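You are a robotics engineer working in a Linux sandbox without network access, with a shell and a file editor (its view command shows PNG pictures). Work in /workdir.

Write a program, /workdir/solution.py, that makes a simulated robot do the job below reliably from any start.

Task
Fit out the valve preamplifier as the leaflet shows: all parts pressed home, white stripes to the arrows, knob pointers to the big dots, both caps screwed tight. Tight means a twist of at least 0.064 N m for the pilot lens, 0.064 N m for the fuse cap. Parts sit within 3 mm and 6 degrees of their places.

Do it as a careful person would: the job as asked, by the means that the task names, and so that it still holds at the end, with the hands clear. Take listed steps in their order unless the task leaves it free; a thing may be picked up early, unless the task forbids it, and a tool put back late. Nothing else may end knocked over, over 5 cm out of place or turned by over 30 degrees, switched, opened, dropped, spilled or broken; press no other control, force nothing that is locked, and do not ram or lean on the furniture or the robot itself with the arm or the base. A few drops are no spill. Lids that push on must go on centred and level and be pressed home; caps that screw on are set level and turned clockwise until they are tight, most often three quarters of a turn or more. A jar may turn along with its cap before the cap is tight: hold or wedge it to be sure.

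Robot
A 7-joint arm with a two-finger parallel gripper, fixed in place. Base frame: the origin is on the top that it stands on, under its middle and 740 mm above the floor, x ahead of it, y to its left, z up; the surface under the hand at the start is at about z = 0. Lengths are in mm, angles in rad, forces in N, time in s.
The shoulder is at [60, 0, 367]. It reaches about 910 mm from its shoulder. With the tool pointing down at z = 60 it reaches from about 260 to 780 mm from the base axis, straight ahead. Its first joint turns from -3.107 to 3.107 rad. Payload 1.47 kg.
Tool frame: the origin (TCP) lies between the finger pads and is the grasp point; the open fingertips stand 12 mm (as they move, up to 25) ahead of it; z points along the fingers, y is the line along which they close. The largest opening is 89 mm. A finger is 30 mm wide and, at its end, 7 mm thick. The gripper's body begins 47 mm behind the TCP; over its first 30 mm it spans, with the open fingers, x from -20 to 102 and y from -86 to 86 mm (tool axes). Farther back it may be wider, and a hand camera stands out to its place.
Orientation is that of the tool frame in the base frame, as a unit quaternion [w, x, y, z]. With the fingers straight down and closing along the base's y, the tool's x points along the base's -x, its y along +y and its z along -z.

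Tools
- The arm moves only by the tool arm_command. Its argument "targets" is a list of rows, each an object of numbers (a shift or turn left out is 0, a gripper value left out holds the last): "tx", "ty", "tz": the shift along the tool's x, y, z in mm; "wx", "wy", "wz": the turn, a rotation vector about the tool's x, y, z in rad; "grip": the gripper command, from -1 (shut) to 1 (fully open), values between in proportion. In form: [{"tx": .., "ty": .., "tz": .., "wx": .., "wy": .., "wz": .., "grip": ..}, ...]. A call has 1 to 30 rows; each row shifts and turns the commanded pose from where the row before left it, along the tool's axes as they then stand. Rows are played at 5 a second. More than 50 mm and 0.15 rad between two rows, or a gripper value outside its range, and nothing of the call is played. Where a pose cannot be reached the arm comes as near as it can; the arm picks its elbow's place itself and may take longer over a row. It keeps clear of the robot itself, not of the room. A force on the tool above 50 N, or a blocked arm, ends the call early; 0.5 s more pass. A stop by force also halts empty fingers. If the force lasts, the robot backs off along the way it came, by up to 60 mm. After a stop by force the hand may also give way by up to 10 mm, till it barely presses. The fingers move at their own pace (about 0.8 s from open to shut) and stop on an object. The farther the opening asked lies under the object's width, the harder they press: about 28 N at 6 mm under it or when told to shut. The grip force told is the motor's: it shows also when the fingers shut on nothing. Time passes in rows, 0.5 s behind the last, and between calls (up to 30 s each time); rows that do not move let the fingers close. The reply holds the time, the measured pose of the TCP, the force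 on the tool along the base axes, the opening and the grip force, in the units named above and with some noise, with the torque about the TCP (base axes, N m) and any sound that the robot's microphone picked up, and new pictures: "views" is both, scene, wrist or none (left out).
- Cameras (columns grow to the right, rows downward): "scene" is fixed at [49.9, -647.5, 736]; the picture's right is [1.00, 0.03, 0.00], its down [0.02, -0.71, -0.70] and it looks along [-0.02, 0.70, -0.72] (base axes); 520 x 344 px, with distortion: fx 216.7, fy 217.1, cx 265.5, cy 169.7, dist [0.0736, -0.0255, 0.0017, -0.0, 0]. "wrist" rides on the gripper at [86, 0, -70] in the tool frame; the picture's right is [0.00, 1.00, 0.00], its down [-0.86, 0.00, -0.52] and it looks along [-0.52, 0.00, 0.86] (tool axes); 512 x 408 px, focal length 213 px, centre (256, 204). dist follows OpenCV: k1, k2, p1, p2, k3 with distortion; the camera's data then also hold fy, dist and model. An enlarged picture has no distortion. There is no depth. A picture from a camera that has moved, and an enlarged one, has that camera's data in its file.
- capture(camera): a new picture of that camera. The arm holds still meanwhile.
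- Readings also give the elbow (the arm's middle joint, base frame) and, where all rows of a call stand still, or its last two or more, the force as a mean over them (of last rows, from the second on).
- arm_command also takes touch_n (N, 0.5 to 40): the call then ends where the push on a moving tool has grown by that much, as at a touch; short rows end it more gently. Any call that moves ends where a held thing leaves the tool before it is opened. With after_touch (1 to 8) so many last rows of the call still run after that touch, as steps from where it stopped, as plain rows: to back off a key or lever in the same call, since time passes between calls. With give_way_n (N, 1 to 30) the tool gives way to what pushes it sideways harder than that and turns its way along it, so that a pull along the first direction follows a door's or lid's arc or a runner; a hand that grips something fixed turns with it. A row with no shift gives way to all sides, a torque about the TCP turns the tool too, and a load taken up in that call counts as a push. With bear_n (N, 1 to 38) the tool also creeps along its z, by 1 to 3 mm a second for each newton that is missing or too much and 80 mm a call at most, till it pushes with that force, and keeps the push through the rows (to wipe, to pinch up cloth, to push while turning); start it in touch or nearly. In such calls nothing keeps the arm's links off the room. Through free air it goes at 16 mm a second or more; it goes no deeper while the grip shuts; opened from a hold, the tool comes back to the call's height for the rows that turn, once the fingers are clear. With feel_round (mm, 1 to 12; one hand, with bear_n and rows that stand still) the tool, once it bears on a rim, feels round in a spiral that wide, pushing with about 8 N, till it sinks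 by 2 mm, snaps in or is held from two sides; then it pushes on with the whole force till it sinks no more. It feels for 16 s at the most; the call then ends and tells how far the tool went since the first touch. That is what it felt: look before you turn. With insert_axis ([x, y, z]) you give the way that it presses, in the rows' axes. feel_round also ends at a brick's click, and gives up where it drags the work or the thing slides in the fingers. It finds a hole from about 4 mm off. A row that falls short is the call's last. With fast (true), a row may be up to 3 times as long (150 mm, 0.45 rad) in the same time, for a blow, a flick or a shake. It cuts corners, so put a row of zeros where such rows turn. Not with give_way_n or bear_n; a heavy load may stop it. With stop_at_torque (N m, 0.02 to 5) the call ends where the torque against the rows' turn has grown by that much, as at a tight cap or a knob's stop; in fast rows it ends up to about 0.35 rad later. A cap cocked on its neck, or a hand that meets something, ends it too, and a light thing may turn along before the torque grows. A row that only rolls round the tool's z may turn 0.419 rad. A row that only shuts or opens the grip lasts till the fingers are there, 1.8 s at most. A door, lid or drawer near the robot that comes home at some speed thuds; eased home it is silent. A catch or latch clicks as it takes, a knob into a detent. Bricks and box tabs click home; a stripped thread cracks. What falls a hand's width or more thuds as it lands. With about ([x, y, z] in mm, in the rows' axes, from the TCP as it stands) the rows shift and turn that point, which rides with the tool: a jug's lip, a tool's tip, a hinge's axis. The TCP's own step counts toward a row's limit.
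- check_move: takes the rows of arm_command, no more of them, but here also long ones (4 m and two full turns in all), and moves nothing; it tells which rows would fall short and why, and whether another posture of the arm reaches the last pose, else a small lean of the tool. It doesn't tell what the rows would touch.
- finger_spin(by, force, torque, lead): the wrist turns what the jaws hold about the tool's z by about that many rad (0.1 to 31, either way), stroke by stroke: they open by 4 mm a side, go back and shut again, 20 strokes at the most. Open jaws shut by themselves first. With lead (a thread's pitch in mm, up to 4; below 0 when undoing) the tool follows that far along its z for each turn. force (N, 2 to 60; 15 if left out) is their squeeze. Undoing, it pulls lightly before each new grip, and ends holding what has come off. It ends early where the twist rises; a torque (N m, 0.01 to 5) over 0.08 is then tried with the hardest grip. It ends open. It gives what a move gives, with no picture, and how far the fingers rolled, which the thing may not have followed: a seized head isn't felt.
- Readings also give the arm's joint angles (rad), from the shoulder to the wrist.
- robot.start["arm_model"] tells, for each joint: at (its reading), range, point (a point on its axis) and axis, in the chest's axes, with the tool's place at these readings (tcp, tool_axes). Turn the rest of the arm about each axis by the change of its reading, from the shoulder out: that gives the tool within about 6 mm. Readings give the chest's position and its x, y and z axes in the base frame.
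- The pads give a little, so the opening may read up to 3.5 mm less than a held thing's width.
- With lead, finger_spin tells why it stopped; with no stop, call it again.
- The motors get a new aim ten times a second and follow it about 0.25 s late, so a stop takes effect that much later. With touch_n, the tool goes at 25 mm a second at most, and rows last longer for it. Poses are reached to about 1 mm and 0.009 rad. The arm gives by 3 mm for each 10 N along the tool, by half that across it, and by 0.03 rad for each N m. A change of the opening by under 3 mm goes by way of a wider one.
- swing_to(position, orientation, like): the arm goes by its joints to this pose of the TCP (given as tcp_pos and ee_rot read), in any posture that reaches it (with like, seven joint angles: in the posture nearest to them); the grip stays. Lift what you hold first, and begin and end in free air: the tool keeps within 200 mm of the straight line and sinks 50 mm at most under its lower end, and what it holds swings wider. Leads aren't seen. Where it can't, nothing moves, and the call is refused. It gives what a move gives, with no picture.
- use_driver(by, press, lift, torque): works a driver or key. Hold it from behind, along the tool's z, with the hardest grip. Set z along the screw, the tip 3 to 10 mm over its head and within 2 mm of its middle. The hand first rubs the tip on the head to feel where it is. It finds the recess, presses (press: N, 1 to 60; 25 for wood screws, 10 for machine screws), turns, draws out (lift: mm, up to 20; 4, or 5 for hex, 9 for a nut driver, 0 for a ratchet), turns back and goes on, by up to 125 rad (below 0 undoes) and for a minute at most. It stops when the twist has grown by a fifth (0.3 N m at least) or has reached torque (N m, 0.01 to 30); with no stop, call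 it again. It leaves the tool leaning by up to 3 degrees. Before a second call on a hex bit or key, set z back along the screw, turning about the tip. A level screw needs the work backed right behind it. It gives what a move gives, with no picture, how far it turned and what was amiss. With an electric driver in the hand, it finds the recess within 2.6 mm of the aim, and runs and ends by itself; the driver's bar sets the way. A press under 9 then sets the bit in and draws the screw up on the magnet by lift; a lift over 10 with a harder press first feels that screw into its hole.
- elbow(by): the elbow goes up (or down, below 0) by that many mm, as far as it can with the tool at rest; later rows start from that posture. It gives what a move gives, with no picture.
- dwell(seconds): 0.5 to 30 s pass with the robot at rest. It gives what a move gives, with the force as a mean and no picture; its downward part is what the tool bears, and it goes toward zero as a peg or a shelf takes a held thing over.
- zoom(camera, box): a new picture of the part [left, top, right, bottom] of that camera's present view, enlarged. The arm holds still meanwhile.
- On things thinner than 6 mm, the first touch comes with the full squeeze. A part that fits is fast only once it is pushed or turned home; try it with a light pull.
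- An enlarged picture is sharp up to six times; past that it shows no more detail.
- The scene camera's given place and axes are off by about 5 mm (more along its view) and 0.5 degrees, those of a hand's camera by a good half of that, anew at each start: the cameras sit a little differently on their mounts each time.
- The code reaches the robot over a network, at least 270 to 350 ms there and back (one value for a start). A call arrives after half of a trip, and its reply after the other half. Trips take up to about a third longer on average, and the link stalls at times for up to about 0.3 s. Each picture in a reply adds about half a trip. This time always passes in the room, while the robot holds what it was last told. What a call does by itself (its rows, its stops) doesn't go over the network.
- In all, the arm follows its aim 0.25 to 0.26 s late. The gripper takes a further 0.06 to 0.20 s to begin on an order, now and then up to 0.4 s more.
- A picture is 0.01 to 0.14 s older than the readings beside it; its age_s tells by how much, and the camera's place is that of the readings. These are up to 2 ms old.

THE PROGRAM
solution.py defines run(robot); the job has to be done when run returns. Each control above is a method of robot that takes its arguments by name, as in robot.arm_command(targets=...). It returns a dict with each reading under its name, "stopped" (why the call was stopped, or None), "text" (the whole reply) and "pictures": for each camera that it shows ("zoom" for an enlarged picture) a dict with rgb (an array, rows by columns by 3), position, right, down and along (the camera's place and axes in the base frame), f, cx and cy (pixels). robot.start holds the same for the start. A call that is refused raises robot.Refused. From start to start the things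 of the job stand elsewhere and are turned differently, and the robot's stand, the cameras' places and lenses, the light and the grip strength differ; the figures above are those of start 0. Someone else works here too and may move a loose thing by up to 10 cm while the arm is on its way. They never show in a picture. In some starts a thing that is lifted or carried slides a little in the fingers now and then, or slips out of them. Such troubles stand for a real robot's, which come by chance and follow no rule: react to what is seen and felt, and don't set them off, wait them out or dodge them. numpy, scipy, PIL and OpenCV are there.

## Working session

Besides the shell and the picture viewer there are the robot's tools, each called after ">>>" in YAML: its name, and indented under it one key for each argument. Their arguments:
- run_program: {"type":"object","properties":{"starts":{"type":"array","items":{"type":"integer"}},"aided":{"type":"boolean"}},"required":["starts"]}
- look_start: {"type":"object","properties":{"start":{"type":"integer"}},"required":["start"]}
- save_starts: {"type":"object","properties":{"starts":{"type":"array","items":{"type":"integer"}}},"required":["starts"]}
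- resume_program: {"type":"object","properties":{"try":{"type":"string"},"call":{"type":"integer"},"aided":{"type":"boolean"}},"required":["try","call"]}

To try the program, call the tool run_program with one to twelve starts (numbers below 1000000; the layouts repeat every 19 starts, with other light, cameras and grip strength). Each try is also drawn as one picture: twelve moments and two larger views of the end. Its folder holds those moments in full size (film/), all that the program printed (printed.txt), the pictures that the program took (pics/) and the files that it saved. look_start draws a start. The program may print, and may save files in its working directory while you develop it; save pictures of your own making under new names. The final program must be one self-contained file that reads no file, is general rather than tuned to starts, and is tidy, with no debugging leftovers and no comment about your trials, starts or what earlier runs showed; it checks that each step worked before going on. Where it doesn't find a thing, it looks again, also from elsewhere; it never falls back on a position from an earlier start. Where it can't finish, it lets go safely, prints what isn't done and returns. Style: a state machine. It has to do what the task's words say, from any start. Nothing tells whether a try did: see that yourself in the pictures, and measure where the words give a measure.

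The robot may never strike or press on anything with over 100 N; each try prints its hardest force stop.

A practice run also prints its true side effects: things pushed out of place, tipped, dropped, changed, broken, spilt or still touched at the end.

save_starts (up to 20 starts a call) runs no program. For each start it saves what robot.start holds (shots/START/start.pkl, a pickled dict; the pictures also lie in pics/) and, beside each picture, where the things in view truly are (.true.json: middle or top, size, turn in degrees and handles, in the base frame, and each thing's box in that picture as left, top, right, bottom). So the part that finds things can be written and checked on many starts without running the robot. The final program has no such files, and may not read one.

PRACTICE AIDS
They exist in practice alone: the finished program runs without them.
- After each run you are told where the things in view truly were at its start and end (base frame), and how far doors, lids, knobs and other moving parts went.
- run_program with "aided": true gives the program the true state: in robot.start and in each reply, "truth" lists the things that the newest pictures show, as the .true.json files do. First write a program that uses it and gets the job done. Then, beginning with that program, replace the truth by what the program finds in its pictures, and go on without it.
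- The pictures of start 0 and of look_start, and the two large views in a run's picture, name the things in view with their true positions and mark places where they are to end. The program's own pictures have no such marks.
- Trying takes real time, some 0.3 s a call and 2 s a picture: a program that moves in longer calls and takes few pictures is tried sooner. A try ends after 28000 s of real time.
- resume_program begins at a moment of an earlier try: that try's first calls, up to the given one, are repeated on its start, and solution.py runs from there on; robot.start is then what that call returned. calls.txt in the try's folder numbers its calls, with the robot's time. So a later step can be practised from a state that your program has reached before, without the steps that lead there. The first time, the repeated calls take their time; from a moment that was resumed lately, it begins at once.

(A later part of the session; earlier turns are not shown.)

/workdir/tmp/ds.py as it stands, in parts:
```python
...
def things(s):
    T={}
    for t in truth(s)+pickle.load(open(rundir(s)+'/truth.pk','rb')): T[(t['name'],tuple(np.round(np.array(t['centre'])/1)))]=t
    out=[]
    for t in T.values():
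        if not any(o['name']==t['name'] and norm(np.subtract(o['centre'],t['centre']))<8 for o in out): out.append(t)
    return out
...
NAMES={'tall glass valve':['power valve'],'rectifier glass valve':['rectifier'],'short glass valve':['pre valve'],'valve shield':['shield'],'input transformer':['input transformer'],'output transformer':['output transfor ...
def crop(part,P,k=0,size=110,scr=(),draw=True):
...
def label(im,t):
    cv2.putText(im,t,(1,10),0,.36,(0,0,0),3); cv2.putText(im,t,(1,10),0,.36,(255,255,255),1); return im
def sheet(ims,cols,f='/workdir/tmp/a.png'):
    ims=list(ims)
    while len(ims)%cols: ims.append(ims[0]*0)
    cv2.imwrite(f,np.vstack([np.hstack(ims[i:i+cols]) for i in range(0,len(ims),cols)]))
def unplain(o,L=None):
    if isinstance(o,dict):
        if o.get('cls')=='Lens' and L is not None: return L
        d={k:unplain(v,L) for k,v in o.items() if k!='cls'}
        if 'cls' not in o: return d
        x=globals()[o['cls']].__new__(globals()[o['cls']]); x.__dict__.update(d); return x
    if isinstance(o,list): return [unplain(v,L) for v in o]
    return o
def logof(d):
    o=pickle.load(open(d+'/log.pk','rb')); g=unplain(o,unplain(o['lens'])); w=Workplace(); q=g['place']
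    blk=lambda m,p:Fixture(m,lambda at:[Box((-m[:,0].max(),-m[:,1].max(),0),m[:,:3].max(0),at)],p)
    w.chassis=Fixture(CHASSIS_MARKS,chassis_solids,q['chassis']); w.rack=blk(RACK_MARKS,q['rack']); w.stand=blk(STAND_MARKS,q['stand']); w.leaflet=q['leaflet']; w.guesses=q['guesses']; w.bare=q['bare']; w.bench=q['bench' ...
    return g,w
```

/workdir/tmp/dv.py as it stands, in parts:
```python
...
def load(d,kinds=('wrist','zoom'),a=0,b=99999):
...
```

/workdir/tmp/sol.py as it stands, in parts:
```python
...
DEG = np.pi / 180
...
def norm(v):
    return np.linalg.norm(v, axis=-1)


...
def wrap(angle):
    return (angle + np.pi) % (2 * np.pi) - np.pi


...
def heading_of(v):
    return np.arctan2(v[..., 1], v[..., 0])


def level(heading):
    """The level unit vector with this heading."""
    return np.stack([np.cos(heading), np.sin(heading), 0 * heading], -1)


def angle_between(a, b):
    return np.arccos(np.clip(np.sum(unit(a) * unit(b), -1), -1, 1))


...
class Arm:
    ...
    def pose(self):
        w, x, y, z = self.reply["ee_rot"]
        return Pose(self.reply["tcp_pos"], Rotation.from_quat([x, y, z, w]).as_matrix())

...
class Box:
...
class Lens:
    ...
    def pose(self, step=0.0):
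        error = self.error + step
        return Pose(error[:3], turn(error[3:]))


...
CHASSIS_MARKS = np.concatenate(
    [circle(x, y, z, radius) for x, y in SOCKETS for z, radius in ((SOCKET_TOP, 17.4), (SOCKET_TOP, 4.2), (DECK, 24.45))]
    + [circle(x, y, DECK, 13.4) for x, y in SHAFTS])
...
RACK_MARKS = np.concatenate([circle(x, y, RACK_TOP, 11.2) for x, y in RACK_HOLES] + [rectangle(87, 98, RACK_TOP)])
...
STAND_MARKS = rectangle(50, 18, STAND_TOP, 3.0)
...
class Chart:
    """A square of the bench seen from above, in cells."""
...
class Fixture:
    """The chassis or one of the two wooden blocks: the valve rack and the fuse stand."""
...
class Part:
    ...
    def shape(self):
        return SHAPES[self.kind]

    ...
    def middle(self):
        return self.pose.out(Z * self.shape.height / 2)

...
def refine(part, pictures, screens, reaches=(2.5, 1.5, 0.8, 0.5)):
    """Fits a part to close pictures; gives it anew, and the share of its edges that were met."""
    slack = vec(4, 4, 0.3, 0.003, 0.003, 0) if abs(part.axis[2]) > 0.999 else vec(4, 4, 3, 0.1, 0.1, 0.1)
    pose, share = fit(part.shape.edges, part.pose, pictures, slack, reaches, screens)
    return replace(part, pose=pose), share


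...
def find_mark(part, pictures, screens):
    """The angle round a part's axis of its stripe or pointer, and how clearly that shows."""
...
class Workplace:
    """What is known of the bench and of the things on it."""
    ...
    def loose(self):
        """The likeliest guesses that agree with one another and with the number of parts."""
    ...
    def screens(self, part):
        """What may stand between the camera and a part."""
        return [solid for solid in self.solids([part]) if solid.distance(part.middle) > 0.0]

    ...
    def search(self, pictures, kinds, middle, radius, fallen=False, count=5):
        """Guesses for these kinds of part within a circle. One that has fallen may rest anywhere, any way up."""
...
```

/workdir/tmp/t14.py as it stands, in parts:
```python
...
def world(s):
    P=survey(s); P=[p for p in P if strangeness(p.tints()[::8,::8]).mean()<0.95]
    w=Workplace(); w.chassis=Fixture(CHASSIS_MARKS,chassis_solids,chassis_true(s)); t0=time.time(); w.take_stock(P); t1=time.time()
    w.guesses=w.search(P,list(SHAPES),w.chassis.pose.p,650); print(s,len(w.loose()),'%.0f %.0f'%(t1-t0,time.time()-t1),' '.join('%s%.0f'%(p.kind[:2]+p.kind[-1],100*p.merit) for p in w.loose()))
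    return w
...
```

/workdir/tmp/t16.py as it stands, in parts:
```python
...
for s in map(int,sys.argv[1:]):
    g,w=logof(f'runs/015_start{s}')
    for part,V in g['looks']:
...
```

```bash
cd /workdir && cat src/45_workplace.py src/60_pilot.py tmp/e5.py tmp/ds.py tmp/t14.py tmp/mk.sh tmp/build.sh
```

```text
# ----------------------------------------------------------------- workplace

@dataclass(eq=False)
class Seat:
    """A place for a part. Its foot first meets something at the height rim, and ends at the height home."""
    name: str
    kind: str
    place: tuple
    rim: float
    home: float
    facing: float = None
    screwed: bool = False


TO_ARROW, TO_BIG_DOT = -np.pi / 2, np.pi / 2


def socket(name, kind, index):
    return Seat(name, kind, SOCKETS[index], SOCKET_TOP, 56.0, TO_ARROW)


STEPS = [
    [socket("left power valve", "power valve", 0), socket("right power valve", "power valve", 1), socket("rectifier", "rectifier", 2)],
    [socket(f"{side} pre valve", "pre valve", 4 + k) for k, side in enumerate(("left", "middle", "right"))],
    [Seat(f"{side} shield", "shield", SOCKETS[4 + k], 133.0, DECK) for k, side in enumerate(("left", "middle", "right"))],
    [socket("input transformer", "input transformer", 3), socket("output transformer", "output transformer", 7)],
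    [Seat(f"{name} knob", f"{colour} knob", place, 70.0, 56.5, TO_BIG_DOT)
     for name, colour, place in zip(("gain", "bass", "treble", "level"), ("black", "red", "red", "black"), SHAFTS)],
    [Seat("bulb", "bulb", LAMP, 69.0, 54.5), Seat("fuse", "fuse", FUSE_HOLDER, 75.0, 54.0)],
    [Seat("pilot lens", "lens", LAMP, 82.0, 61.0, screwed=True), Seat("fuse cap", "fuse cap", FUSE_HOLDER, 86.0, 68.7, screwed=True)],
]
SEATS = [seat for step in STEPS for seat in step]
RACK_DEPTH = RACK_TOP - 13.5


class Workplace:
    """What is known of the bench and of the things on it."""

    def __init__(self):
        self.chassis = self.rack = self.stand = self.leaflet = self.chart = self.bare = self.bench = None
        self.guesses, self.fitted = [], []

    def seat_pose(self, seat):
        return self.chassis.pose @ upright((*seat.place, seat.home), seat.facing or 0.0)

    def fitted_part(self, seat):
        return Part(seat.kind, self.seat_pose(seat))

    def missing(self, kind):
        return sum(seat.kind == kind and seat not in self.fitted for seat in SEATS)

    def loose(self):
        """The likeliest guesses that agree with one another and with the number of parts."""
        chosen = []
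        for part in sorted(self.guesses, key=lambda part: (part.sure, part.merit), reverse=True):
            if sum(other.kind == part.kind for other in chosen) < self.missing(part.kind) and \
                    not any(part.overlaps(other) or other.overlaps(part) for other in chosen):
                chosen.append(part)
        return chosen

    def forget(self, part):
        """Drops a guess and its rivals."""
        self.guesses = [other for other in self.guesses if not (other.overlaps(part) or part.overlaps(other))]

    def furniture(self):
        fixtures = [solid for fixture in (self.chassis, self.rack, self.stand) if fixture for solid in fixture.solids]
        return ROBOT_SOLIDS + fixtures + (leaflet_solids(self.leaflet) if self.leaflet else [])

    def solids(self, without=()):
        parts = self.loose() + [self.fitted_part(seat) for seat in self.fitted]
        return self.furniture() + [part.solid for part in parts if part not in without]

    def screens(self, part):
        """What may stand between the camera and a part."""
        return [solid for solid in self.solids([part]) if solid.distance(part.middle) > 0.0]

    def take_stock(self, pictures):
        """Finds the furniture round the chassis, and the bare bench."""
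        chart, screens = Chart(self.chassis.pose.p, 720, 4.0), self.chassis.solids[:2]
        self.chart, self.bare = chart, chart.mean(pictures, lambda picture: 1 - strangeness(picture.tints()), 0)
        self.bench = ndimage.binary_closing(ndimage.binary_opening(self.bare > 0.6, iterations=2), np.ones((3, 3)), 30)
        from_chassis = screens[0].distance(chart.points)
        self.rack = find_block(RACK_MARKS, pictures, chart, from_chassis > 50, screens)
        from_rack = self.rack.solids[0].distance(chart.points) if self.rack else np.inf
        self.stand = find_block(STAND_MARKS, pictures, chart, (from_chassis > 10) & (from_rack > 10), screens)
        self.leaflet = find_leaflet(pictures, chart, self.bare, (from_chassis > 40) & (from_rack > 20))

    def holes(self, kind):
        """Where the foot of such a part is when it stands in one of the blocks."""
        if SHAPES[kind].has_pins and self.rack:
            return self.rack.pose.out([(*place, RACK_DEPTH) for place in RACK_HOLES])
        return self.stand.pose.out([(26, 0, 0), (-26, 0, 0)]) if kind == "fuse" and self.stand else np.zeros((0, 3))

    def search(self, pictures, kinds, middle, radius, fallen=False, count=5):
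        """Guesses for these kinds of part within a circle. One that has fallen may rest anywhere, any way up."""
        chart, screens = Chart(middle, radius + 60, 3.0), [solid for solid in self.furniture() if solid.bound > 50]
        pictures = [picture.reduced(middle, 1.3) if radius < 100 else picture for picture in pictures]
        clues = {picture: Clues(picture, screens) for picture in pictures}
        filled = lru_cache(None)(lambda z: chart.mean(pictures, lambda picture: clues[picture].foreign(), z))
        ground = Relief(self.furniture(), middle, radius + 60, 3.0, (0,))
        places = chart.points[norm((chart.points - middle)[..., :2]) < radius]
        places = places[(ground.height(places) < (115 if fallen else 21)) & (stretch(places) < 900)]
        places = places[(self.chart.at(self.bench, places) > 0.5) | (ground.height(places) > 0)]
        found = []
        for kind in kinds:
            shape, holes = SHAPES[kind], self.holes(kind)
            holes = holes[norm((holes - middle)[:, :2]) < radius]
            rests = [(holes, np.tile(Z, (len(holes), 1)))]
            for axes in [[Z]] * (fallen or kind != "fuse") + [[-Z]] * fallen + [level(np.arange(0, 360, 10) * DEG)] * (fallen or shape.has_pins):
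                rests.append(resting(shape, places, np.array(axes), ground, lambda points, z: chart.at(filled(z), points)))
            for feet, axes in rests:
                found += best_guesses(kind, feet, axes, clues.values(), count)
        return found


def resting(shape, places, ways, ground, filled):
    """Feet and axes of a part that rests at these places, its axis these ways, where the pictures show something."""
    axes = np.repeat(ways, len(places), 0)
    middles = np.tile(places, (len(ways), 1))
    floors = np.max([ground.height(middles + end * shape.height * axes) for end in (-0.25, 0, 0.25)], 0)
    rise = shape.radius if abs(ways[0, 2]) < 0.5 else shape.height / 2
    feet, kept = middles + np.outer(floors + rise, Z) - axes * shape.height / 2, np.ones(len(axes), bool)
    for start, end, paint in shape.paints:
        points = feet + axes * (start[1] + end[1]) / 2
        if paint != "mirror":
            kept &= (floors > RACK_TOP) | (filled(points, 10 * round((rise + ways[0, 2] * (start[1] + end[1] - shape.height) / 2) / 10)) > 0.4)
    return feet[kept], axes[kept]


# ---------------------------------------------------------- moving and looking

class Trouble(Exception):
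    """A move that did not go as planned."""


LEANS = np.array([0 * Z] + [0.35 * level(side) for side in np.arange(6) * np.pi / 3] + [0.7 * level(side * DEG) for side in (-130, -90, -50)])
VIEW_ROLLS = np.arange(45, 320, 27) * DEG


class Pilot:
    """Takes the hand about without touching anything, and takes the pictures."""

    def __init__(self, arm, place):
        self.arm, self.place, self.lens = arm, place, Lens()
        self.load = np.zeros((0, 3))

    def relief(self):
        return Relief(self.place.solids(), SHOULDER, 1100, 4.0, (12, 28))

    def route(self, start, goal, points, relief):
        """The lowest way up, across and down that is free; None if there is none."""
        fallback = None
        for rise in (None, 0, 40, 80, 130, 190, 260):
            ends = [end if rise is None else end.shifted(Z * (max(start.p[2], goal.p[2]) + rise - end.p[2])) for end in (start, goal)]
            poses = [ends[0]] + arc(*ends)
            p, R = np.array([pose.p for pose in poses]), np.array([pose.R for pose in poses])
            between = [a.blend(b, 0.5) for a, b in zip(poses, poses[1:])]
            room = relief.clearance(points, np.r_[p, [pose.p for pose in between]], np.r_[R, [pose.R for pose in between]]).min()
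            if room and stretch_room(p, R).min() > -3:
                if room == relief.margins[-1]:
                    return poses + [goal]
                fallback = fallback or poses + [goal]
        return fallback

    def travel(self, goal, opening=None):
        arm = self.arm
        points = np.r_[hand_points(*{round(arm.width), round(opening or arm.width)}), self.load]
        poses = self.route(arm.pose, goal, points, self.relief())
        if poses is None:
            raise Trouble("there is no free way for the hand")
        if not arm.follow([pose for pose, last in zip(poses, [arm.pose] + poses) if max(pose.gap(last)) > 1e-3] or [goal], opening=opening):
            raise Trouble(f"the arm was stopped on its way: {arm.reply['stopped'] or 'out of reach'}")

    def picture(self, box):
        reply = self.arm.robot.zoom(camera="wrist", box=[int(side) for side in box])
        return Picture(reply["pictures"]["zoom"], self.lens, self.arm.width)

    def picture_of(self, point, radius):
        """An enlarged picture of a ball round this point."""
        local = (self.arm.pose @ Pose(LENS_PLACE, LENS_AXES)).into(point)
        half = np.clip(213 * radius * norm(local) / local[2] ** 2, 34, 204) * vec(512 / 408, 1)
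        middle = np.clip(vec(256, 204) + 213 * local[:2] / local[2], half, vec(512, 408) - half)
        return self.picture(np.r_[middle - half, middle + half].round())

    def vantage(self, point, distance, slants, worth, screens):
        """The best free pose from which the camera sees this point; worth rates the ways from the point to the camera."""
        start = self.arm.pose
        ways = np.array([np.sin(slant) * level(side) + np.cos(slant) * Z for slant in slants for side in np.arange(24) * np.pi / 12])
        gains = worth(ways) - 5.0 * np.array([hidden(point[None], point + distance * way, screens)[0] for way in ways])
        rolls, leans = map(np.array, zip(*product(VIEW_ROLLS, LEANS)))
        R = np.tile(wrist_axes(bearing(point), rolls, leans), (len(ways), 1, 1))
        sights, gains = np.repeat(-distance * ways, len(rolls), 0), np.repeat(gains, len(rolls))
        p, local = point - sights - R @ LENS_PLACE, np.einsum("ni,nij->nj", sights, R @ LENS_AXES)
        across, down = (local[:, :2] / np.maximum(local[:, 2:], 1)).T
        effort = norm(p - start.p) / 1500 + np.abs(wrist_parts(p, R)[0] - wrist_parts(start.p, start.R)[0]) / 8
        costs = 0.3 * strain(p, R) + effort + 0.3 * (across ** 2 + (down + 0.25) ** 2) - gains
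        costs[(np.abs(across) > 0.8) | (down < -0.6) | (down > -0.1)] = np.inf
        best = np.argsort(costs)[:min(np.isfinite(costs).sum(), 500)]
        relief, points = self.relief(), hand_points(round(FULL_OPENING))
        for k in best[relief.clearance(points, p[best], R[best]) == relief.margins[-1]][:12]:
            poses = self.route(start, Pose(p[k], R[k]), points, relief)
            if poses and self.arm.can_follow(poses):
                return Pose(p[k], R[k])
        return None

    def view(self, point, radius, distance, slants, worth, screens=()):
        """Goes to a good vantage and takes a picture there; None if there is none."""
        for farther in (1.0, 1.3, 1.7):
            pose = self.vantage(point, distance * farther, slants, worth, screens)
            if pose:
                self.travel(pose, FULL_OPENING)
                return self.picture_of(point, radius)
        return None

    def sweep(self, rounds):
        """Pictures of the whole bench, from high up."""
        pictures = []
        for radius, roll, lean, sides in rounds:
            for side in sides * DEG:
                goal = Pose(SHOULDER * vec(1, 1, 0) + radius * level(side) + 340 * Z, wrist_axes(side, roll * DEG, -Y * lean * DEG))
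                if self.arm.follow(arc(self.arm.pose, goal)):
                    pictures += [self.picture(box) for box in ((0, 0, 256, 230), (256, 0, 512, 230))]
        return pictures


def apart_from(pictures, point):
    """Rates ways to the camera by how much they differ from those of these pictures."""
    def worth(ways):
        return np.min([angle_between(ways, picture.camera.p - point) for picture in pictures] + [np.full(len(ways), 1.3)], 0)
    return worth


import pickle,time
def run(robot):
    arm,place=Arm(robot),Workplace(); pilot=Pilot(arm,place); log={}
    def T(tag): print(tag,'t',arm.reply['t'],'cpu %.0f'%time.process_time())
    P=pilot.sweep([(420,90,10,np.linspace(-115,95,11)),(330,270,0,np.linspace(115,-95,8))])
    place.chassis=find_chassis(P,Chart(SHOULDER+X*100,800,5.0),calibrate=True); T('chassis')
    measure_bench_tint(P,place.chassis.pose)
    P=[p for p in P if strangeness(p.tints()[::8,::8]).mean()<0.95]
    place.take_stock(P); T('stock')
    place.guesses=place.search(P,list(SHAPES),place.chassis.pose.p,650); T('search %d'%len(place.loose()))
    log['e0']=pilot.lens.error.copy(); V=[]; mid=place.chassis.pose.out(Z*60)
    for d,r in ((330,200),(200,170),(260,190),(200,170),(330,200),(220,170)):
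        V.append(pilot.view(mid,r,d,(0.35,0.7),apart_from(V,mid)))
    place.chassis.refit(V+P,(2,1,0.6,0.6),calibrate=True); T('calib'); print(log['e0'].round(4),pilot.lens.error.round(4))
    log['cal']=V; log['looks']=[]; log['lens']=pilot.lens; log['survey']=P
    log['place']=dict(chassis=place.chassis.pose,rack=place.rack.pose,stand=place.stand.pose,leaflet=place.leaflet,guesses=place.guesses,bare=place.bare,bench=place.bench)
    for part in sorted(place.loose(),key=lambda p:bearing(p.middle)):
        V=[]
        try:
            for k in range(3 if part.shape.has_pins else 2):
                v=pilot.view(part.middle,40+0.4*part.shape.height,230,(0.6,0.85) if part.shape.has_pins else (0.45,0.7),apart_from(V,part.middle),place.screens(part))
                if v: V.append(v)
        except Trouble as e: print(part.kind,part.middle.round(),e); arm.shift(Z*50)
        log['looks'].append((part,V))
    T('done %s'%[len(v) for _,v in log['looks']])
    open("log.pk","wb").write(pickle.dumps(plain(log)))
def plain(o):
    if isinstance(o,dict): return {k:plain(v) for k,v in o.items()}
    if isinstance(o,(list,tuple)): return [plain(v) for v in o]
    if isinstance(o,(Pose,Part,Picture,Lens)): return dict(plain(o.__dict__),cls=type(o).__name__)
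    return o
import sys; sys.path.insert(0,'/workdir/tmp')
from dv import load, truth
from sol import *
import pickle,glob,time,os
np.set_printoptions(precision=2,suppress=True,legacy='1.25',linewidth=200)
def rundir(s): return glob.glob(f'/workdir/runs/01[34]_start{s}')[0]
def survey(s,cal=True):
    L=Lens(); f=f'/workdir/tmp/cal{s}.pk'
    if cal and os.path.exists(f): d=pickle.load(open(f,'rb')); L.error=d['error']; L.bench_tint=d.get('table_tint',d.get('bench_tint'))
    return [Picture(p,L,88.8) for p in load(rundir(s),('zoom',))]
def things(s):
    T={}
    for t in truth(s)+pickle.load(open(rundir(s)+'/truth.pk','rb')): T[(t['name'],tuple(np.round(np.array(t['centre'])/1)))]=t
    out=[]
    for t in T.values():
        if not any(o['name']==t['name'] and norm(np.subtract(o['centre'],t['centre']))<8 for o in out): out.append(t)
    return out
def chassis_true(s):
    t=[t for t in things(s) if 'chassis' in t['name']][0]; return upright([*t['centre'][:2],0],t['yaw']*DEG)
def gam(i,g=.6): return np.ascontiguousarray((255*(i[:,:,::-1]/255.)**g).astype(np.uint8))
NAMES={'tall glass valve':['power valve'],'rectifier glass valve':['rectifier'],'short glass valve':['pre valve'],'valve shield':['shield'],'input transformer':['input transformer'],'output transformer':['output transformer'],'pointer knob':['black knob','red knob'],'pilot bulb':['bulb'],'cartridge fuse':['fuse'],'pilot lens':['lens'],'fuse cap':['fuse cap']}
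def crop(part,P,k=0,size=110,scr=(),draw=True):
    m=part.middle; V=[p for p in P if p.inside(p.project(m),15) and not hidden(m,p.camera.p,scr)]
    if not V: return np.zeros((size,size,3),np.uint8)
    V.sort(key=lambda p:-p.scale(m)); p=V[min(k,len(V)-1)]; u=p.project(m); h=p.scale(m)*max(part.shape.height*.65,25); z=size/2/h
    M=np.array([[z,0,size/2-z*u[0]],[0,z,size/2-z*u[1]]]); im=gam(cv2.warpAffine(p.rgb,M,(size,size),flags=cv2.INTER_CUBIC))
    if draw:
        e=p.project(part.pose.out(part.shape.edges(part.pose.into(p.camera.p),3)[0]))@M[:,:2].T+M[:,2]
        for q in e.round().astype(int):
            if 0<=q[0]<size and 0<=q[1]<size: im[q[1],q[0]]=(0,255,255)
    return im
def label(im,t):
    cv2.putText(im,t,(1,10),0,.36,(0,0,0),3); cv2.putText(im,t,(1,10),0,.36,(255,255,255),1); return im
def sheet(ims,cols,f='/workdir/tmp/a.png'):
    ims=list(ims)
    while len(ims)%cols: ims.append(ims[0]*0)
    cv2.imwrite(f,np.vstack([np.hstack(ims[i:i+cols]) for i in range(0,len(ims),cols)]))
def unplain(o,L=None):
    if isinstance(o,dict):
        if o.get('cls')=='Lens' and L is not None: return L
        d={k:unplain(v,L) for k,v in o.items() if k!='cls'}
        if 'cls' not in o: return d
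        x=globals()[o['cls']].__new__(globals()[o['cls']]); x.__dict__.update(d); return x
    if isinstance(o,list): return [unplain(v,L) for v in o]
    return o
def logof(d):
    o=pickle.load(open(d+'/log.pk','rb')); g=unplain(o,unplain(o['lens'])); w=Workplace(); q=g['place']
    blk=lambda m,p:Fixture(m,lambda at:[Box((-m[:,0].max(),-m[:,1].max(),0),m[:,:3].max(0),at)],p)
    w.chassis=Fixture(CHASSIS_MARKS,chassis_solids,q['chassis']); w.rack=blk(RACK_MARKS,q['rack']); w.stand=blk(STAND_MARKS,q['stand']); w.leaflet=q['leaflet']; w.guesses=q['guesses']; w.bare=q['bare']; w.bench=q['bench']; w.chart=Chart(q['chassis'].p,720,4.0)
    return g,w
from ds import *
class Fake:
    class Refused(Exception): pass
    start=dict(tcp_pos=[472,-220,363],ee_rot=[0,0,1,0],width=88.5)
    def check_move(s,targets): return dict(text='every row is in reach')
def world(s):
    P=survey(s); P=[p for p in P if strangeness(p.tints()[::8,::8]).mean()<0.95]
    w=Workplace(); w.chassis=Fixture(CHASSIS_MARKS,chassis_solids,chassis_true(s)); t0=time.time(); w.take_stock(P); t1=time.time()
    w.guesses=w.search(P,list(SHAPES),w.chassis.pose.p,650); print(s,len(w.loose()),'%.0f %.0f'%(t1-t0,time.time()-t1),' '.join('%s%.0f'%(p.kind[:2]+p.kind[-1],100*p.merit) for p in w.loose()))
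    return w
if __name__=='__main__':
    w=world(19); a=Arm(Fake()); pl=Pilot(a,w)
    for part in w.loose():
        t0=time.time(); v=pl.vantage(part.middle,230,(0.6,0.85),apart_from([],part.middle),w.screens(part))
        print(part.kind,part.middle.round(),v and (v.p.round(),np.degrees(wrist_parts(v.p,v.R)[0]).round(),wrist_parts(v.p,v.R)[1]),'%.2f'%(time.time()-t0))
cd /workdir; sh tmp/build.sh; cat tmp/sol.py $1 > solution.py
cd /workdir; cat src/*.py > tmp/sol.py
```

View /workdir/start0/pics/000_scene.png

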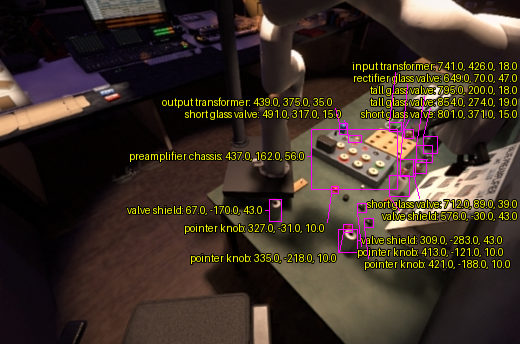

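```bash
cd /workdir && export OMP_NUM_THREADS=1 OPENBLAS_NUM_THREADS=1 && sh tmp/build.sh && cat >> tmp/ds.py <<'E'
def plain(o):
    if isinstance(o,dict): return {k:plain(v) for k,v in o.items()}
    if isinstance(o,(list,tuple)): return [plain(v) for v in o]
    if isinstance(o,(Pose,Part,Picture,Lens)): return dict(plain(o.__dict__),cls=type(o).__name__)
    return o
def place_of(q):
    w=Workplace()
    blk=lambda m,p:Fixture(m,lambda at:[Box((-m[:,0].max(),-m[:,1].max(),0),m[:,:3].max(0),at)],p)
    w.chassis=Fixture(CHASSIS_MARKS,chassis_solids,q['chassis']); w.rack=blk(RACK_MARKS,q['rack']); w.stand=blk(STAND_MARKS,q['stand']); w.leaflet=q['leaflet']; w.guesses=q['guesses']; w.bare=q['bare']; w.bench=q['bench']; w.chart=Chart(q['chassis'].p,720,4.0)
    return w
def cached(s): return place_of(unplain(pickle.load(open(f'/workdir/tmp/world{s}.pk','rb'))))
E
cat > tmp/t20.py <<'E'
from t14 import *
for s in range(19,38):
    place=world(s)
    pickle.dump(plain(dict(chassis=place.chassis.pose,rack=place.rack.pose,stand=place.stand.pose,leaflet=place.leaflet,guesses=place.guesses,bare=place.bare,bench=place.bench)),open(f'/workdir/tmp/world{s}.pk','wb')); sys.stdout.flush()
E
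nohup python3 tmp/t20.py > tmp/t20.log 2>&1 &
cat tmp/dv.py; ls runs/015_start41; ls runs/015_start41/pics | head -5; python3 -c "
import json,glob
print(open(sorted(glob.glob('/workdir/shots/0/pics/*.true.json'))[0]).read()[:1500])"
```

```text
import cv2,glob,json,numpy as np,os
def load(d,kinds=('wrist','zoom'),a=0,b=99999):
    out=[]
    for f in sorted(glob.glob(d+'/pics/*.json'),key=lambda f:int(os.path.basename(f).split('_')[0])):
        n=os.path.basename(f)[:-5]
        if 'true' in n: continue
        i,k=n.split('_')
        if k in kinds and a<=int(i)<=b:
            p=json.load(open(f)); p['rgb']=cv2.imread(f[:-5]+'.png')[:,:,::-1].copy(); p['name']=n; out.append(p)
    return out
def proj(p,P):
    A=np.array([p['right'],p['down'],p['along']]); v=(P-np.array(p['position']))@A.T
    z=np.maximum(v[...,2],1e-3)
    return np.stack([p['f']*v[...,0]/z+p['cx']-.5,p['f']*v[...,1]/z+p['cy']-.5],-1)
def ray(p,uv):
    A=np.array([p['right'],p['down'],p['along']]); uv=np.array(uv,float)
    return np.stack([(uv[...,0]+.5-p['cx'])/p['f'],(uv[...,1]+.5-p['cy'])/p['f'],np.ones(uv.shape[:-1])],-1)@A
def hit(p,uv,z):
    d=ray(p,uv); c=np.array(p['position']); return c+d*((z-c[2])/d[...,2])[...,None]
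def truth(s):
    T={}
    for c in ['scene','wrist']:
        for t in json.load(open(f'/workdir/shots/{s%19}/pics/000_{c}.true.json'))['things']: T[(t['name'],tuple(t['centre']))]=t
    return list(T.values())
calls.txt
film
film.png
log.pk
pics
printed.txt
solution.py
000_scene.json
000_scene.png
000_wrist.json
000_wrist.png
002_zoom.json
{"time_s": 0.0, "things": [{"name": "preamplifier chassis", "centre": [437.0, 162.0, 56.0], "size": [330.0, 200.0, 111.0], "yaw": 137.0, "tilt": 0, "foot_top_z": [0.0, 111.0], "box": [311, 129, 397, 189]}, {"name": "short glass valve", "centre": [801.0, 371.0, 15.0], "size": [32.0, 32.0, 77.0], "yaw": -37.0, "tilt": 93, "foot_top_z": [-8.0, 39.0], "box": [404, 129, 413, 138]}, {"name": "short glass valve", "centre": [491.0, 317.0, 15.0], "size": [32.0, 32.0, 77.0], "yaw": 47.0, "tilt": 93, "foot_top_z": [-5.0, 36.0], "box": [348, 135, 361, 142]}, {"name": "short glass valve", "centre": [712.0, 89.0, 39.0], "size": [32.0, 32.0, 77.0], "yaw": 74.0, "tilt": 0, "foot_top_z": [0.0, 77.0], "box": [413, 159, 426, 173]}, {"name": "tall glass valve", "centre": [854.0, 274.0, 19.0], "size": [37.0, 37.0, 106.0], "yaw": 178.0, "tilt": 90, "foot_top_z": [-6.0, 43.0], "box": [423, 136, 437, 153]}, {"name": "tall glass valve", "centre": [795.0, 200.0, 18.0], "size": [37.0, 37.0, 106.0], "yaw": 0.0, "tilt": 90, "foot_top_z": [-8.0, 44.0], "box": [416, 145, 432, 162]}, {"name": "rectifier glass valve", "centre": [649.0, 70.0, 47.0], "size": [32.0, 32.0, 93.0], "yaw": -49.0, "tilt": 0, "foot_top_z": [0.0, 93.0], "box": [400, 159, 415, 176]}, {"name": "input transformer", "centre": [741.0, 426.0, 18.0], "size": [35.0, 35.0, 70.0], "yaw": -50.0, "tilt": 90, "foot_top_z": [-6.0, 41.0], "box": [389, 122, 401, 131]}, {"name": "output transformer", "centre":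 [439.0, 375.0, 35.0], "size": [35.0, 35.0
```

```bash
cd /workdir && export OMP_NUM_THREADS=1 OPENBLAS_NUM_THREADS=1 && cat > tmp/t21.py <<'E'
from ds import *
for s in map(int,sys.argv[1:]):
    g,w=logof(f'runs/015_start{s}'); T=things(19+s%19); ims=[]
    L=w.loose()
    for part,V in g['looks']:
        if not V: continue
        part=min(L,key=lambda p:norm(p.middle-part.middle))
        t0=time.time(); scr=w.screens(part)
        q,share=refine(part,V,scr)
        tt=[t for t in T if t['name'] in NAMES and norm(np.subtract(t['centre'],q.middle))<25]
        msg=''
        if q.shape.mark:
            a,sc=find_mark(q,V,scr); d=q.pose.R@level(a); msg='mark %.0f up %.2f sc %.2f'%(heading_of(d)/DEG,d[2],sc)
            if tt and q.stands: msg+=' err %.0f'%(wrap(heading_of(d)-(tt[0]['yaw']+(90 if 'knob' in q.kind else -90))*DEG)/DEG)
        print(s,q.kind[:10].ljust(10),len(V),'sh %.2f'%share,q.middle.round(1),'moved %.1f'%norm(q.middle-part.middle),'tilt %.1f'%(angle_between(q.axis,Z)/DEG),tt and ((q.middle-tt[0]['centre']).round(1),tt[0]['tilt'],part.kind in NAMES[tt[0]['name']]),msg,'%.1fs'%(time.time()-t0))
        for k in range(2):
            im=crop(q,V[k:k+1],0,150)
            ims.append(label(im,q.kind[:8]))
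    sheet(ims,10,f'/workdir/tmp/a{s}.png')
E
python3 tmp/t21.py 41 43
```

```text
41 black knob 2 sh 0.67 [  43.5 -235.7   10.2] moved 0.5 tilt 0.0 [] mark 124 up -0.00 sc 0.84 0.3s
41 shield     2 sh 0.72 [ 228.2 -465.4   43.2] moved 0.4 tilt 0.0 (array([ 0.2, -0.4,  0.2]), 0, True)  0.2s
41 bulb       2 sh 0.58 [ 200.6 -286.2   14. ] moved 0.2 tilt 0.0 []  0.2s
41 fuse cap   2 sh 0.71 [ 266.1 -310.6   12. ] moved 0.4 tilt 0.0 []  0.2s
41 shield     2 sh 0.65 [ 221.7 -235.1   43.2] moved 0.2 tilt 0.0 (array([-0.3, -0.1,  0.2]), 0, True)  0.2s
41 shield     2 sh 0.68 [ 358.1 -333.9   43.2] moved 0.6 tilt 0.0 (array([0.1, 0.1, 0.2]), 0, True)  0.2s
41 lens       2 sh 0.61 [ 266.8 -157.7   16.1] moved 0.8 tilt 0.0 []  0.2s
41 power valv 3 sh 0.67 [ 501.5 -333.9   18.4] moved 1.2 tilt 89.3 (array([-0.5,  0.1, -0.6]), 90, True) mark -90 up 1.00 sc 0.89 0.4s
41 black knob 2 sh 0.61 [164.4 -77.6  10.1] moved 0.7 tilt 0.0 (array([-0.6, -0.6,  0.1]), 0, True) mark 149 up 0.00 sc 0.87 err 2 0.4s
41 input tran 3 sh 0.62 [ 611.2 -336.6   34.9] moved 0.8 tilt 0.0 (array([ 0.2,  0.4, -0.1]), 0, True) mark 44 up -0.00 sc 0.54 err 1 0.5s
41 power valv 3 sh 0.55 [ 807.6 -339.4   17.5] moved 2.2 tilt 87.0 (array([ 1.6, -0.4, -1.5]), 90, True) mark -7 up 1.00 sc 0.57 0.5s
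41 pre valve  3 sh 0.65 [ 830.2 -249.    45. ] moved 1.5 tilt 0.0 (array([ 0.2,  0. , -0. ]), 0, True) mark -105 up 0.00 sc 0.36 err 2 0.4s
41 red knob   2 sh 0.53 [358.9 -22.5  10.2] moved 0.6 tilt 0.0 (array([-0.1,  0.5,  0.2]), 0, True) mark 153 up -0.00 sc 0.82 err -0 0.3s
41 rectifier  3 sh 0.61 [876.9 -42.   46.5] moved 0.6 tilt 0.0 (array([-0.1, -0. , -0.5]), 0, True) mark 156 up -0.00 sc 0.43 err -0 0.5s
41 pre valve  3 sh 0.67 [801.9   7.7  38.5] moved 0.8 tilt 0.0 (array([-0.1, -0.3, -0.5]), 0, True) mark 103 up -0.00 sc 0.73 err -1 0.5s
41 red knob   2 sh 0.58 [492.   49.2  10.2] moved 0.6 tilt 0.0 (array([-1. ,  0.2,  0.2]), 0, True) mark -45 up -0.00 sc 0.53 err 2 0.3s
41 output tra 3 sh 0.52 [620.4  74.5  34.9] moved 0.8 tilt 0.0 (array([-0.6, -0.5, -0.1]), 0, True) mark 161 up -0.00 sc 0.67 err -0 0.5s
41 pre valve  3 sh 0.73 [691.9  94.3  38.6] moved 0.3 tilt 0.0 (array([-0.1,  0.3, -0.4]), 0, True) mark 60 up -0.00 sc 0.64 err -1 0.5s
41 fuse       2 sh 0.84 [273.7  32.9  16. ] moved 0.3 tilt 0.0 (array([-0.3, -0.1, -0. ]), 0, True)  0.2s
43 lens       2 sh 0.61 [ -25.6 -322.    16.1] moved 0.5 tilt 0.0 []  0.3s
43 shield     2 sh 0.63 [  24.  -186.6   43.2] moved 0.6 tilt 0.0 (array([1. , 0.4, 0.2]), 0, True)  0.2s
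43 black knob 2 sh 0.64 [  11.6 -252.8   10.2] moved 1.0 tilt 0.0 [] mark 54 up -0.00 sc 0.87 0.3s
43 shield     2 sh 0.60 [  97.4 -515.5   43.2] moved 0.2 tilt 0.0 (array([0.4, 0.5, 0.2]), 0, True)  0.2s
43 shield     2 sh 0.60 [ 108.4 -380.2   43.2] moved 0.4 tilt 0.0 (array([ 0.4, -0.2,  0.2]), 0, True)  0.2s
43 fuse cap   2 sh 0.62 [ 129.5 -446.7   12. ] moved 0.7 tilt 0.0 []  0.2s
43 black knob 2 sh 0.70 [ 182.3 -362.9   10.2] moved 1.2 tilt 0.0 (array([0.3, 0.1, 0.2]), 0, True) mark -30 up -0.00 sc 0.80 err -1 0.3s
43 bulb       2 sh 0.64 [ 237.  -434.8   14. ] moved 1.2 tilt 0.0 []  0.2s
43 red knob   2 sh 0.61 [ 313.4 -444.6   10.2] moved 0.5 tilt 0.0 (array([1.4, 0.4, 0.2]), 0, True) mark -92 up 0.00 sc 0.72 err -2 0.3s
43 power valv 3 sh 0.67 [ 429.7 -449.1   18.4] moved 0.8 tilt 89.4 (array([ 0.7, -0.1, -0.6]), 90, True) mark -29 up 1.00 sc 0.89 0.5s
43 power valv 3 sh 0.68 [ 636.3 -483.9   18.6] moved 0.9 tilt 90.2 (array([0.3, 0.1, 0.6]), 90, True) mark 33 up 0.94 sc 0.18 0.4s
43 rectifier  3 sh 0.47 [ 725.7 -490.    16. ] moved 1.6 tilt 91.9 (array([-0.3,  0. ,  0. ]), 90, True) mark 68 up 0.10 sc 0.83 0.4s
43 pre valve  3 sh 0.62 [ 791.  -370.8   38.6] moved 0.7 tilt 0.0 (array([-0. ,  0.2, -0.4]), 0, True) mark 51 up -0.00 sc 0.77 err -1 0.5s
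43 fuse       2 sh 0.78 [218.2 -63.5  16. ] moved 0.7 tilt 0.0 (array([ 0.2, -0.5, -0. ]), 0, True)  0.2s
43 red knob   2 sh 0.68 [ 319.1 -102.9   10.3] moved 0.6 tilt 0.0 (array([1.1, 0.1, 0.3]), 0, True) mark 57 up 0.00 sc 0.87 err 1 0.3s
43 pre valve  3 sh 0.71 [ 464.2 -115.6   38.4] moved 1.8 tilt 0.0 (array([ 0.2,  0.4, -0.6]), 0, True) mark 105 up -0.00 sc 0.77 err 0 0.6s
43 input tran 3 sh 0.52 [383.8 -87.5  34.9] moved 0.6 tilt 0.0 (array([ 0.8,  0.5, -0.1]), 0, True) mark -104 up 0.00 sc 0.68 err -0 0.6s
43 pre valve  3 sh 0.70 [580.2 -94.8  38.5] moved 0.8 tilt 0.0 (array([ 0.2,  0.2, -0.5]), 0, True) mark 163 up -0.00 sc 0.77 err -1 0.5s
43 output tra 3 sh 0.49 [572.  -23.7  35. ] moved 1.0 tilt 0.0 (array([-0. ,  0.3, -0. ]), 0, True) mark 117 up 0.00 sc 0.74 err 2 0.4s
```

```bash
cd /workdir && export OMP_NUM_THREADS=1 OPENBLAS_NUM_THREADS=1 && python3 tmp/t21.py 38 46 53 55 > tmp/o.txt; python3 - <<'E'
import re
for l in open('/workdir/tmp/o.txt'):
    sh=float(re.search(r'sh (\S+)',l)[1]); mv=float(re.search(r'moved (\S+)',l)[1]); e=re.search(r'err (\S+)',l); sc=re.search(r'sc (\S+)',l); a=re.search(r'array\(\[(.*?)\]',l)
    if sh<0.5 or mv>2.5 or (e and abs(float(e[1]))>2) or (sc and float(sc[1])<0.45) or 'False' in l or (a and max(abs(float(x)) for x in a[1].split(','))>1.3): print(l,end='')
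E
wc -l tmp/o.txt; cat tmp/t20.log
```

```text
38 black knob 2 sh 0.64 [ 412.9 -120.3   10.2] moved 0.5 tilt 0.0 (array([-0.1,  0.7,  0.2]), 0, True) mark 136 up 0.00 sc 0.78 err 3 0.2s
38 bulb       2 sh 0.45 [440. -25.  14.] moved 0.5 tilt 0.0 []  0.1s
38 pre valve  1 sh 0.71 [711.5  88.8  38.5] moved 1.2 tilt 0.0 (array([-0.5, -0.2, -0.5]), 0, True) mark 0 up 0.00 sc 0.00 err 16 0.1s
38 power valv 1 sh 0.60 [854.4 274.4  18.5] moved 1.2 tilt 87.6 (array([ 0.4,  0.4, -0.5]), 90, True) mark 171 up 0.90 sc 0.09 0.1s
38 pre valve  1 sh 0.57 [799.5 369.7  16.9] moved 1.3 tilt 92.9 (array([-1.5, -1.3,  1.9]), 93, True) mark -42 up 0.07 sc 0.00 0.1s
38 pre valve  1 sh 0.63 [489.7 318.9  13. ] moved 2.7 tilt 91.3 (array([-1.3,  1.9, -2. ]), 93, True) mark 66 up 0.05 sc 0.00 0.2s
38 output tra 1 sh 0.59 [438.6 374.5  35. ] moved 0.8 tilt 0.0 (array([-0.4, -0.5, -0. ]), 0, True) mark -20 up -0.00 sc 0.09 err 3 0.1s
46 rectifier  3 sh 0.67 [ 248.4 -213.5   46.5] moved 0.3 tilt 0.0 (array([-0.6, -0.5, -0.5]), 0, True) mark -0 up -0.00 sc 0.00 err -137 0.3s
46 black knob 2 sh 0.60 [ 602.7 -195.8   10.2] moved 0.2 tilt 0.0 (array([-0.3, -0.8,  0.2]), 0, True) mark -149 up 0.00 sc 0.54 err -3 0.2s
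46 output tra 3 sh 0.54 [398.8  42.6  35. ] moved 0.3 tilt 0.0 (array([-0.2, -0.4,  0. ]), 0, True) mark 58 up 0.00 sc 0.06 err 2 0.3s
53 output tra 3 sh 0.33 [ 596.6 -426.6   14.4] moved 1.2 tilt 91.1 (array([ 2.6, -0.6, -3.6]), 90, True) mark -180 up 0.95 sc 0.11 0.4s
53 power valv 3 sh 0.52 [ 693.8 -398.8   17.6] moved 1.1 tilt 92.9 (array([-1.2, -0.8, -1.4]), 90, True) mark -16 up 1.00 sc 0.88 0.3s
55 black knob 2 sh 0.48 [532.3  90.1  10.2] moved 0.4 tilt 0.0 (array([0.3, 0.1, 0.2]), 0, True) mark 80 up -0.00 sc 0.43 err -2 0.2s
55 red knob   2 sh 0.59 [469.8 120.   10.2] moved 0.3 tilt 0.0 (array([ 0.8, -1. ,  0.2]), 0, True) mark -138 up -0.00 sc 0.50 err -3 0.2s
55 bulb       2 sh 0.47 [343.  227.2  14. ] moved 0.6 tilt 0.0 []  0.1s
55 output tra 3 sh 0.56 [367.3 478.5  35.1] moved 1.0 tilt 0.0 (array([ 0.3, -0.5,  0.1]), 0, True) mark 0 up 0.00 sc 0.00 err -12 0.3s
55 rectifier  3 sh 0.61 [482.7 680.4  46.5] moved 0.6 tilt 0.0 (array([-0.3, -0.6, -0.5]), 0, True) mark -0 up 0.00 sc 0.00 err -17 0.3s
55 pre valve  3 sh 0.32 [342.2 568.3  19.4] moved 0.6 tilt 84.0 (array([ 1.2,  1.3, -4.6]), 68, True) mark -140 up -0.21 sc 0.10 0.3s
55 pre valve  3 sh 0.70 [402.5 703.1  38.6] moved 0.5 tilt 0.0 (array([-0.5, -0.9, -0.4]), 0, True) mark -0 up 0.00 sc 0.00 err 23 0.3s
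76 tmp/o.txt
```

```bash
cd /workdir && export OMP_NUM_THREADS=1 OPENBLAS_NUM_THREADS=1 && cat > tmp/t22.py <<'E'
from ds import *
st=pickle.load(open('shots/0/start.pkl','rb')); print([k for k in st]); M=st['arm_model']; print(M)
E
python3 tmp/t22.py; cat tmp/t20.log
```

```text
['stopped', 'text', 't', 'tcp_pos', 'ee_rot', 'ft_force', 'moment', 'width', 'grip_force', 'joint angles', 'elbow', 'chest position', 'chest axes', 'pictures', 'arm_model']
{'at': [-0.52604, -0.02793, 0.03456, 1.96838, 0.00105, 1.20114, 2.64993], 'range': [[-3.05433, 3.05433], [-2.02458, 2.05949], [-3.05433, 3.05433], [-0.05236, 3.15905], [-3.05433, 3.05433], [-1.65806, 3.10669], [-3.05433, 3.05433]], 'point': [[60.0, 0.0, 0.0], [60.0, 0.0, 0.0], [52.9, 4.1, 292.9], [99.2, -20.7, 294.4], [405.4, -184.6, 242.9], [405.4, -184.6, 242.9], [472.4, -220.5, 145.9]], 'axis': [[0.0, 0.0, 1.0], [0.5021, 0.8648, 0.0], [-0.0242, 0.014, 0.9996], [0.4719, 0.8816, -0.001], [0.8219, -0.4404, -0.3613], [0.4723, 0.8815, 0.0], [-0.0001, 0.0, -1.0]], 'slides': [False, False, False, False, False, False, False], 'tcp': [472.4, -220.5, -3.9], 'tool_axes': [[-1.0, 0.0002, 0.0001], [0.0002, 1.0, 0.0], [-0.0001, 0.0, -1.0]]}
19 19 21 40 shd66 shd64 blb64 fup63 reb62 reb62 our60 les57 blb54 shd51 rer46 pre45 bub38 pre33 pre32 poe28 poe26 inr24 fue19
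20 19 12 35 shd64 blb63 shd60 shd57 fup57 reb54 blb53 reb52 our51 les50 pre47 pre44 bub43 rer43 poe32 inr31 poe30 pre29 fue16
21 19 12 37 fup71 blb68 shd64 reb63 shd62 reb59 blb58 rer56 shd55 pre55 les55 bub48 pre47 pre39 inr39 our38 poe36 poe32 fue15
22 19 13 34 shd67 reb64 fup64 reb62 shd61 blb59 shd58 blb57 les57 our54 inr53 pre49 pre47 pre38 bub37 poe35 poe34 rer33 fue17
```

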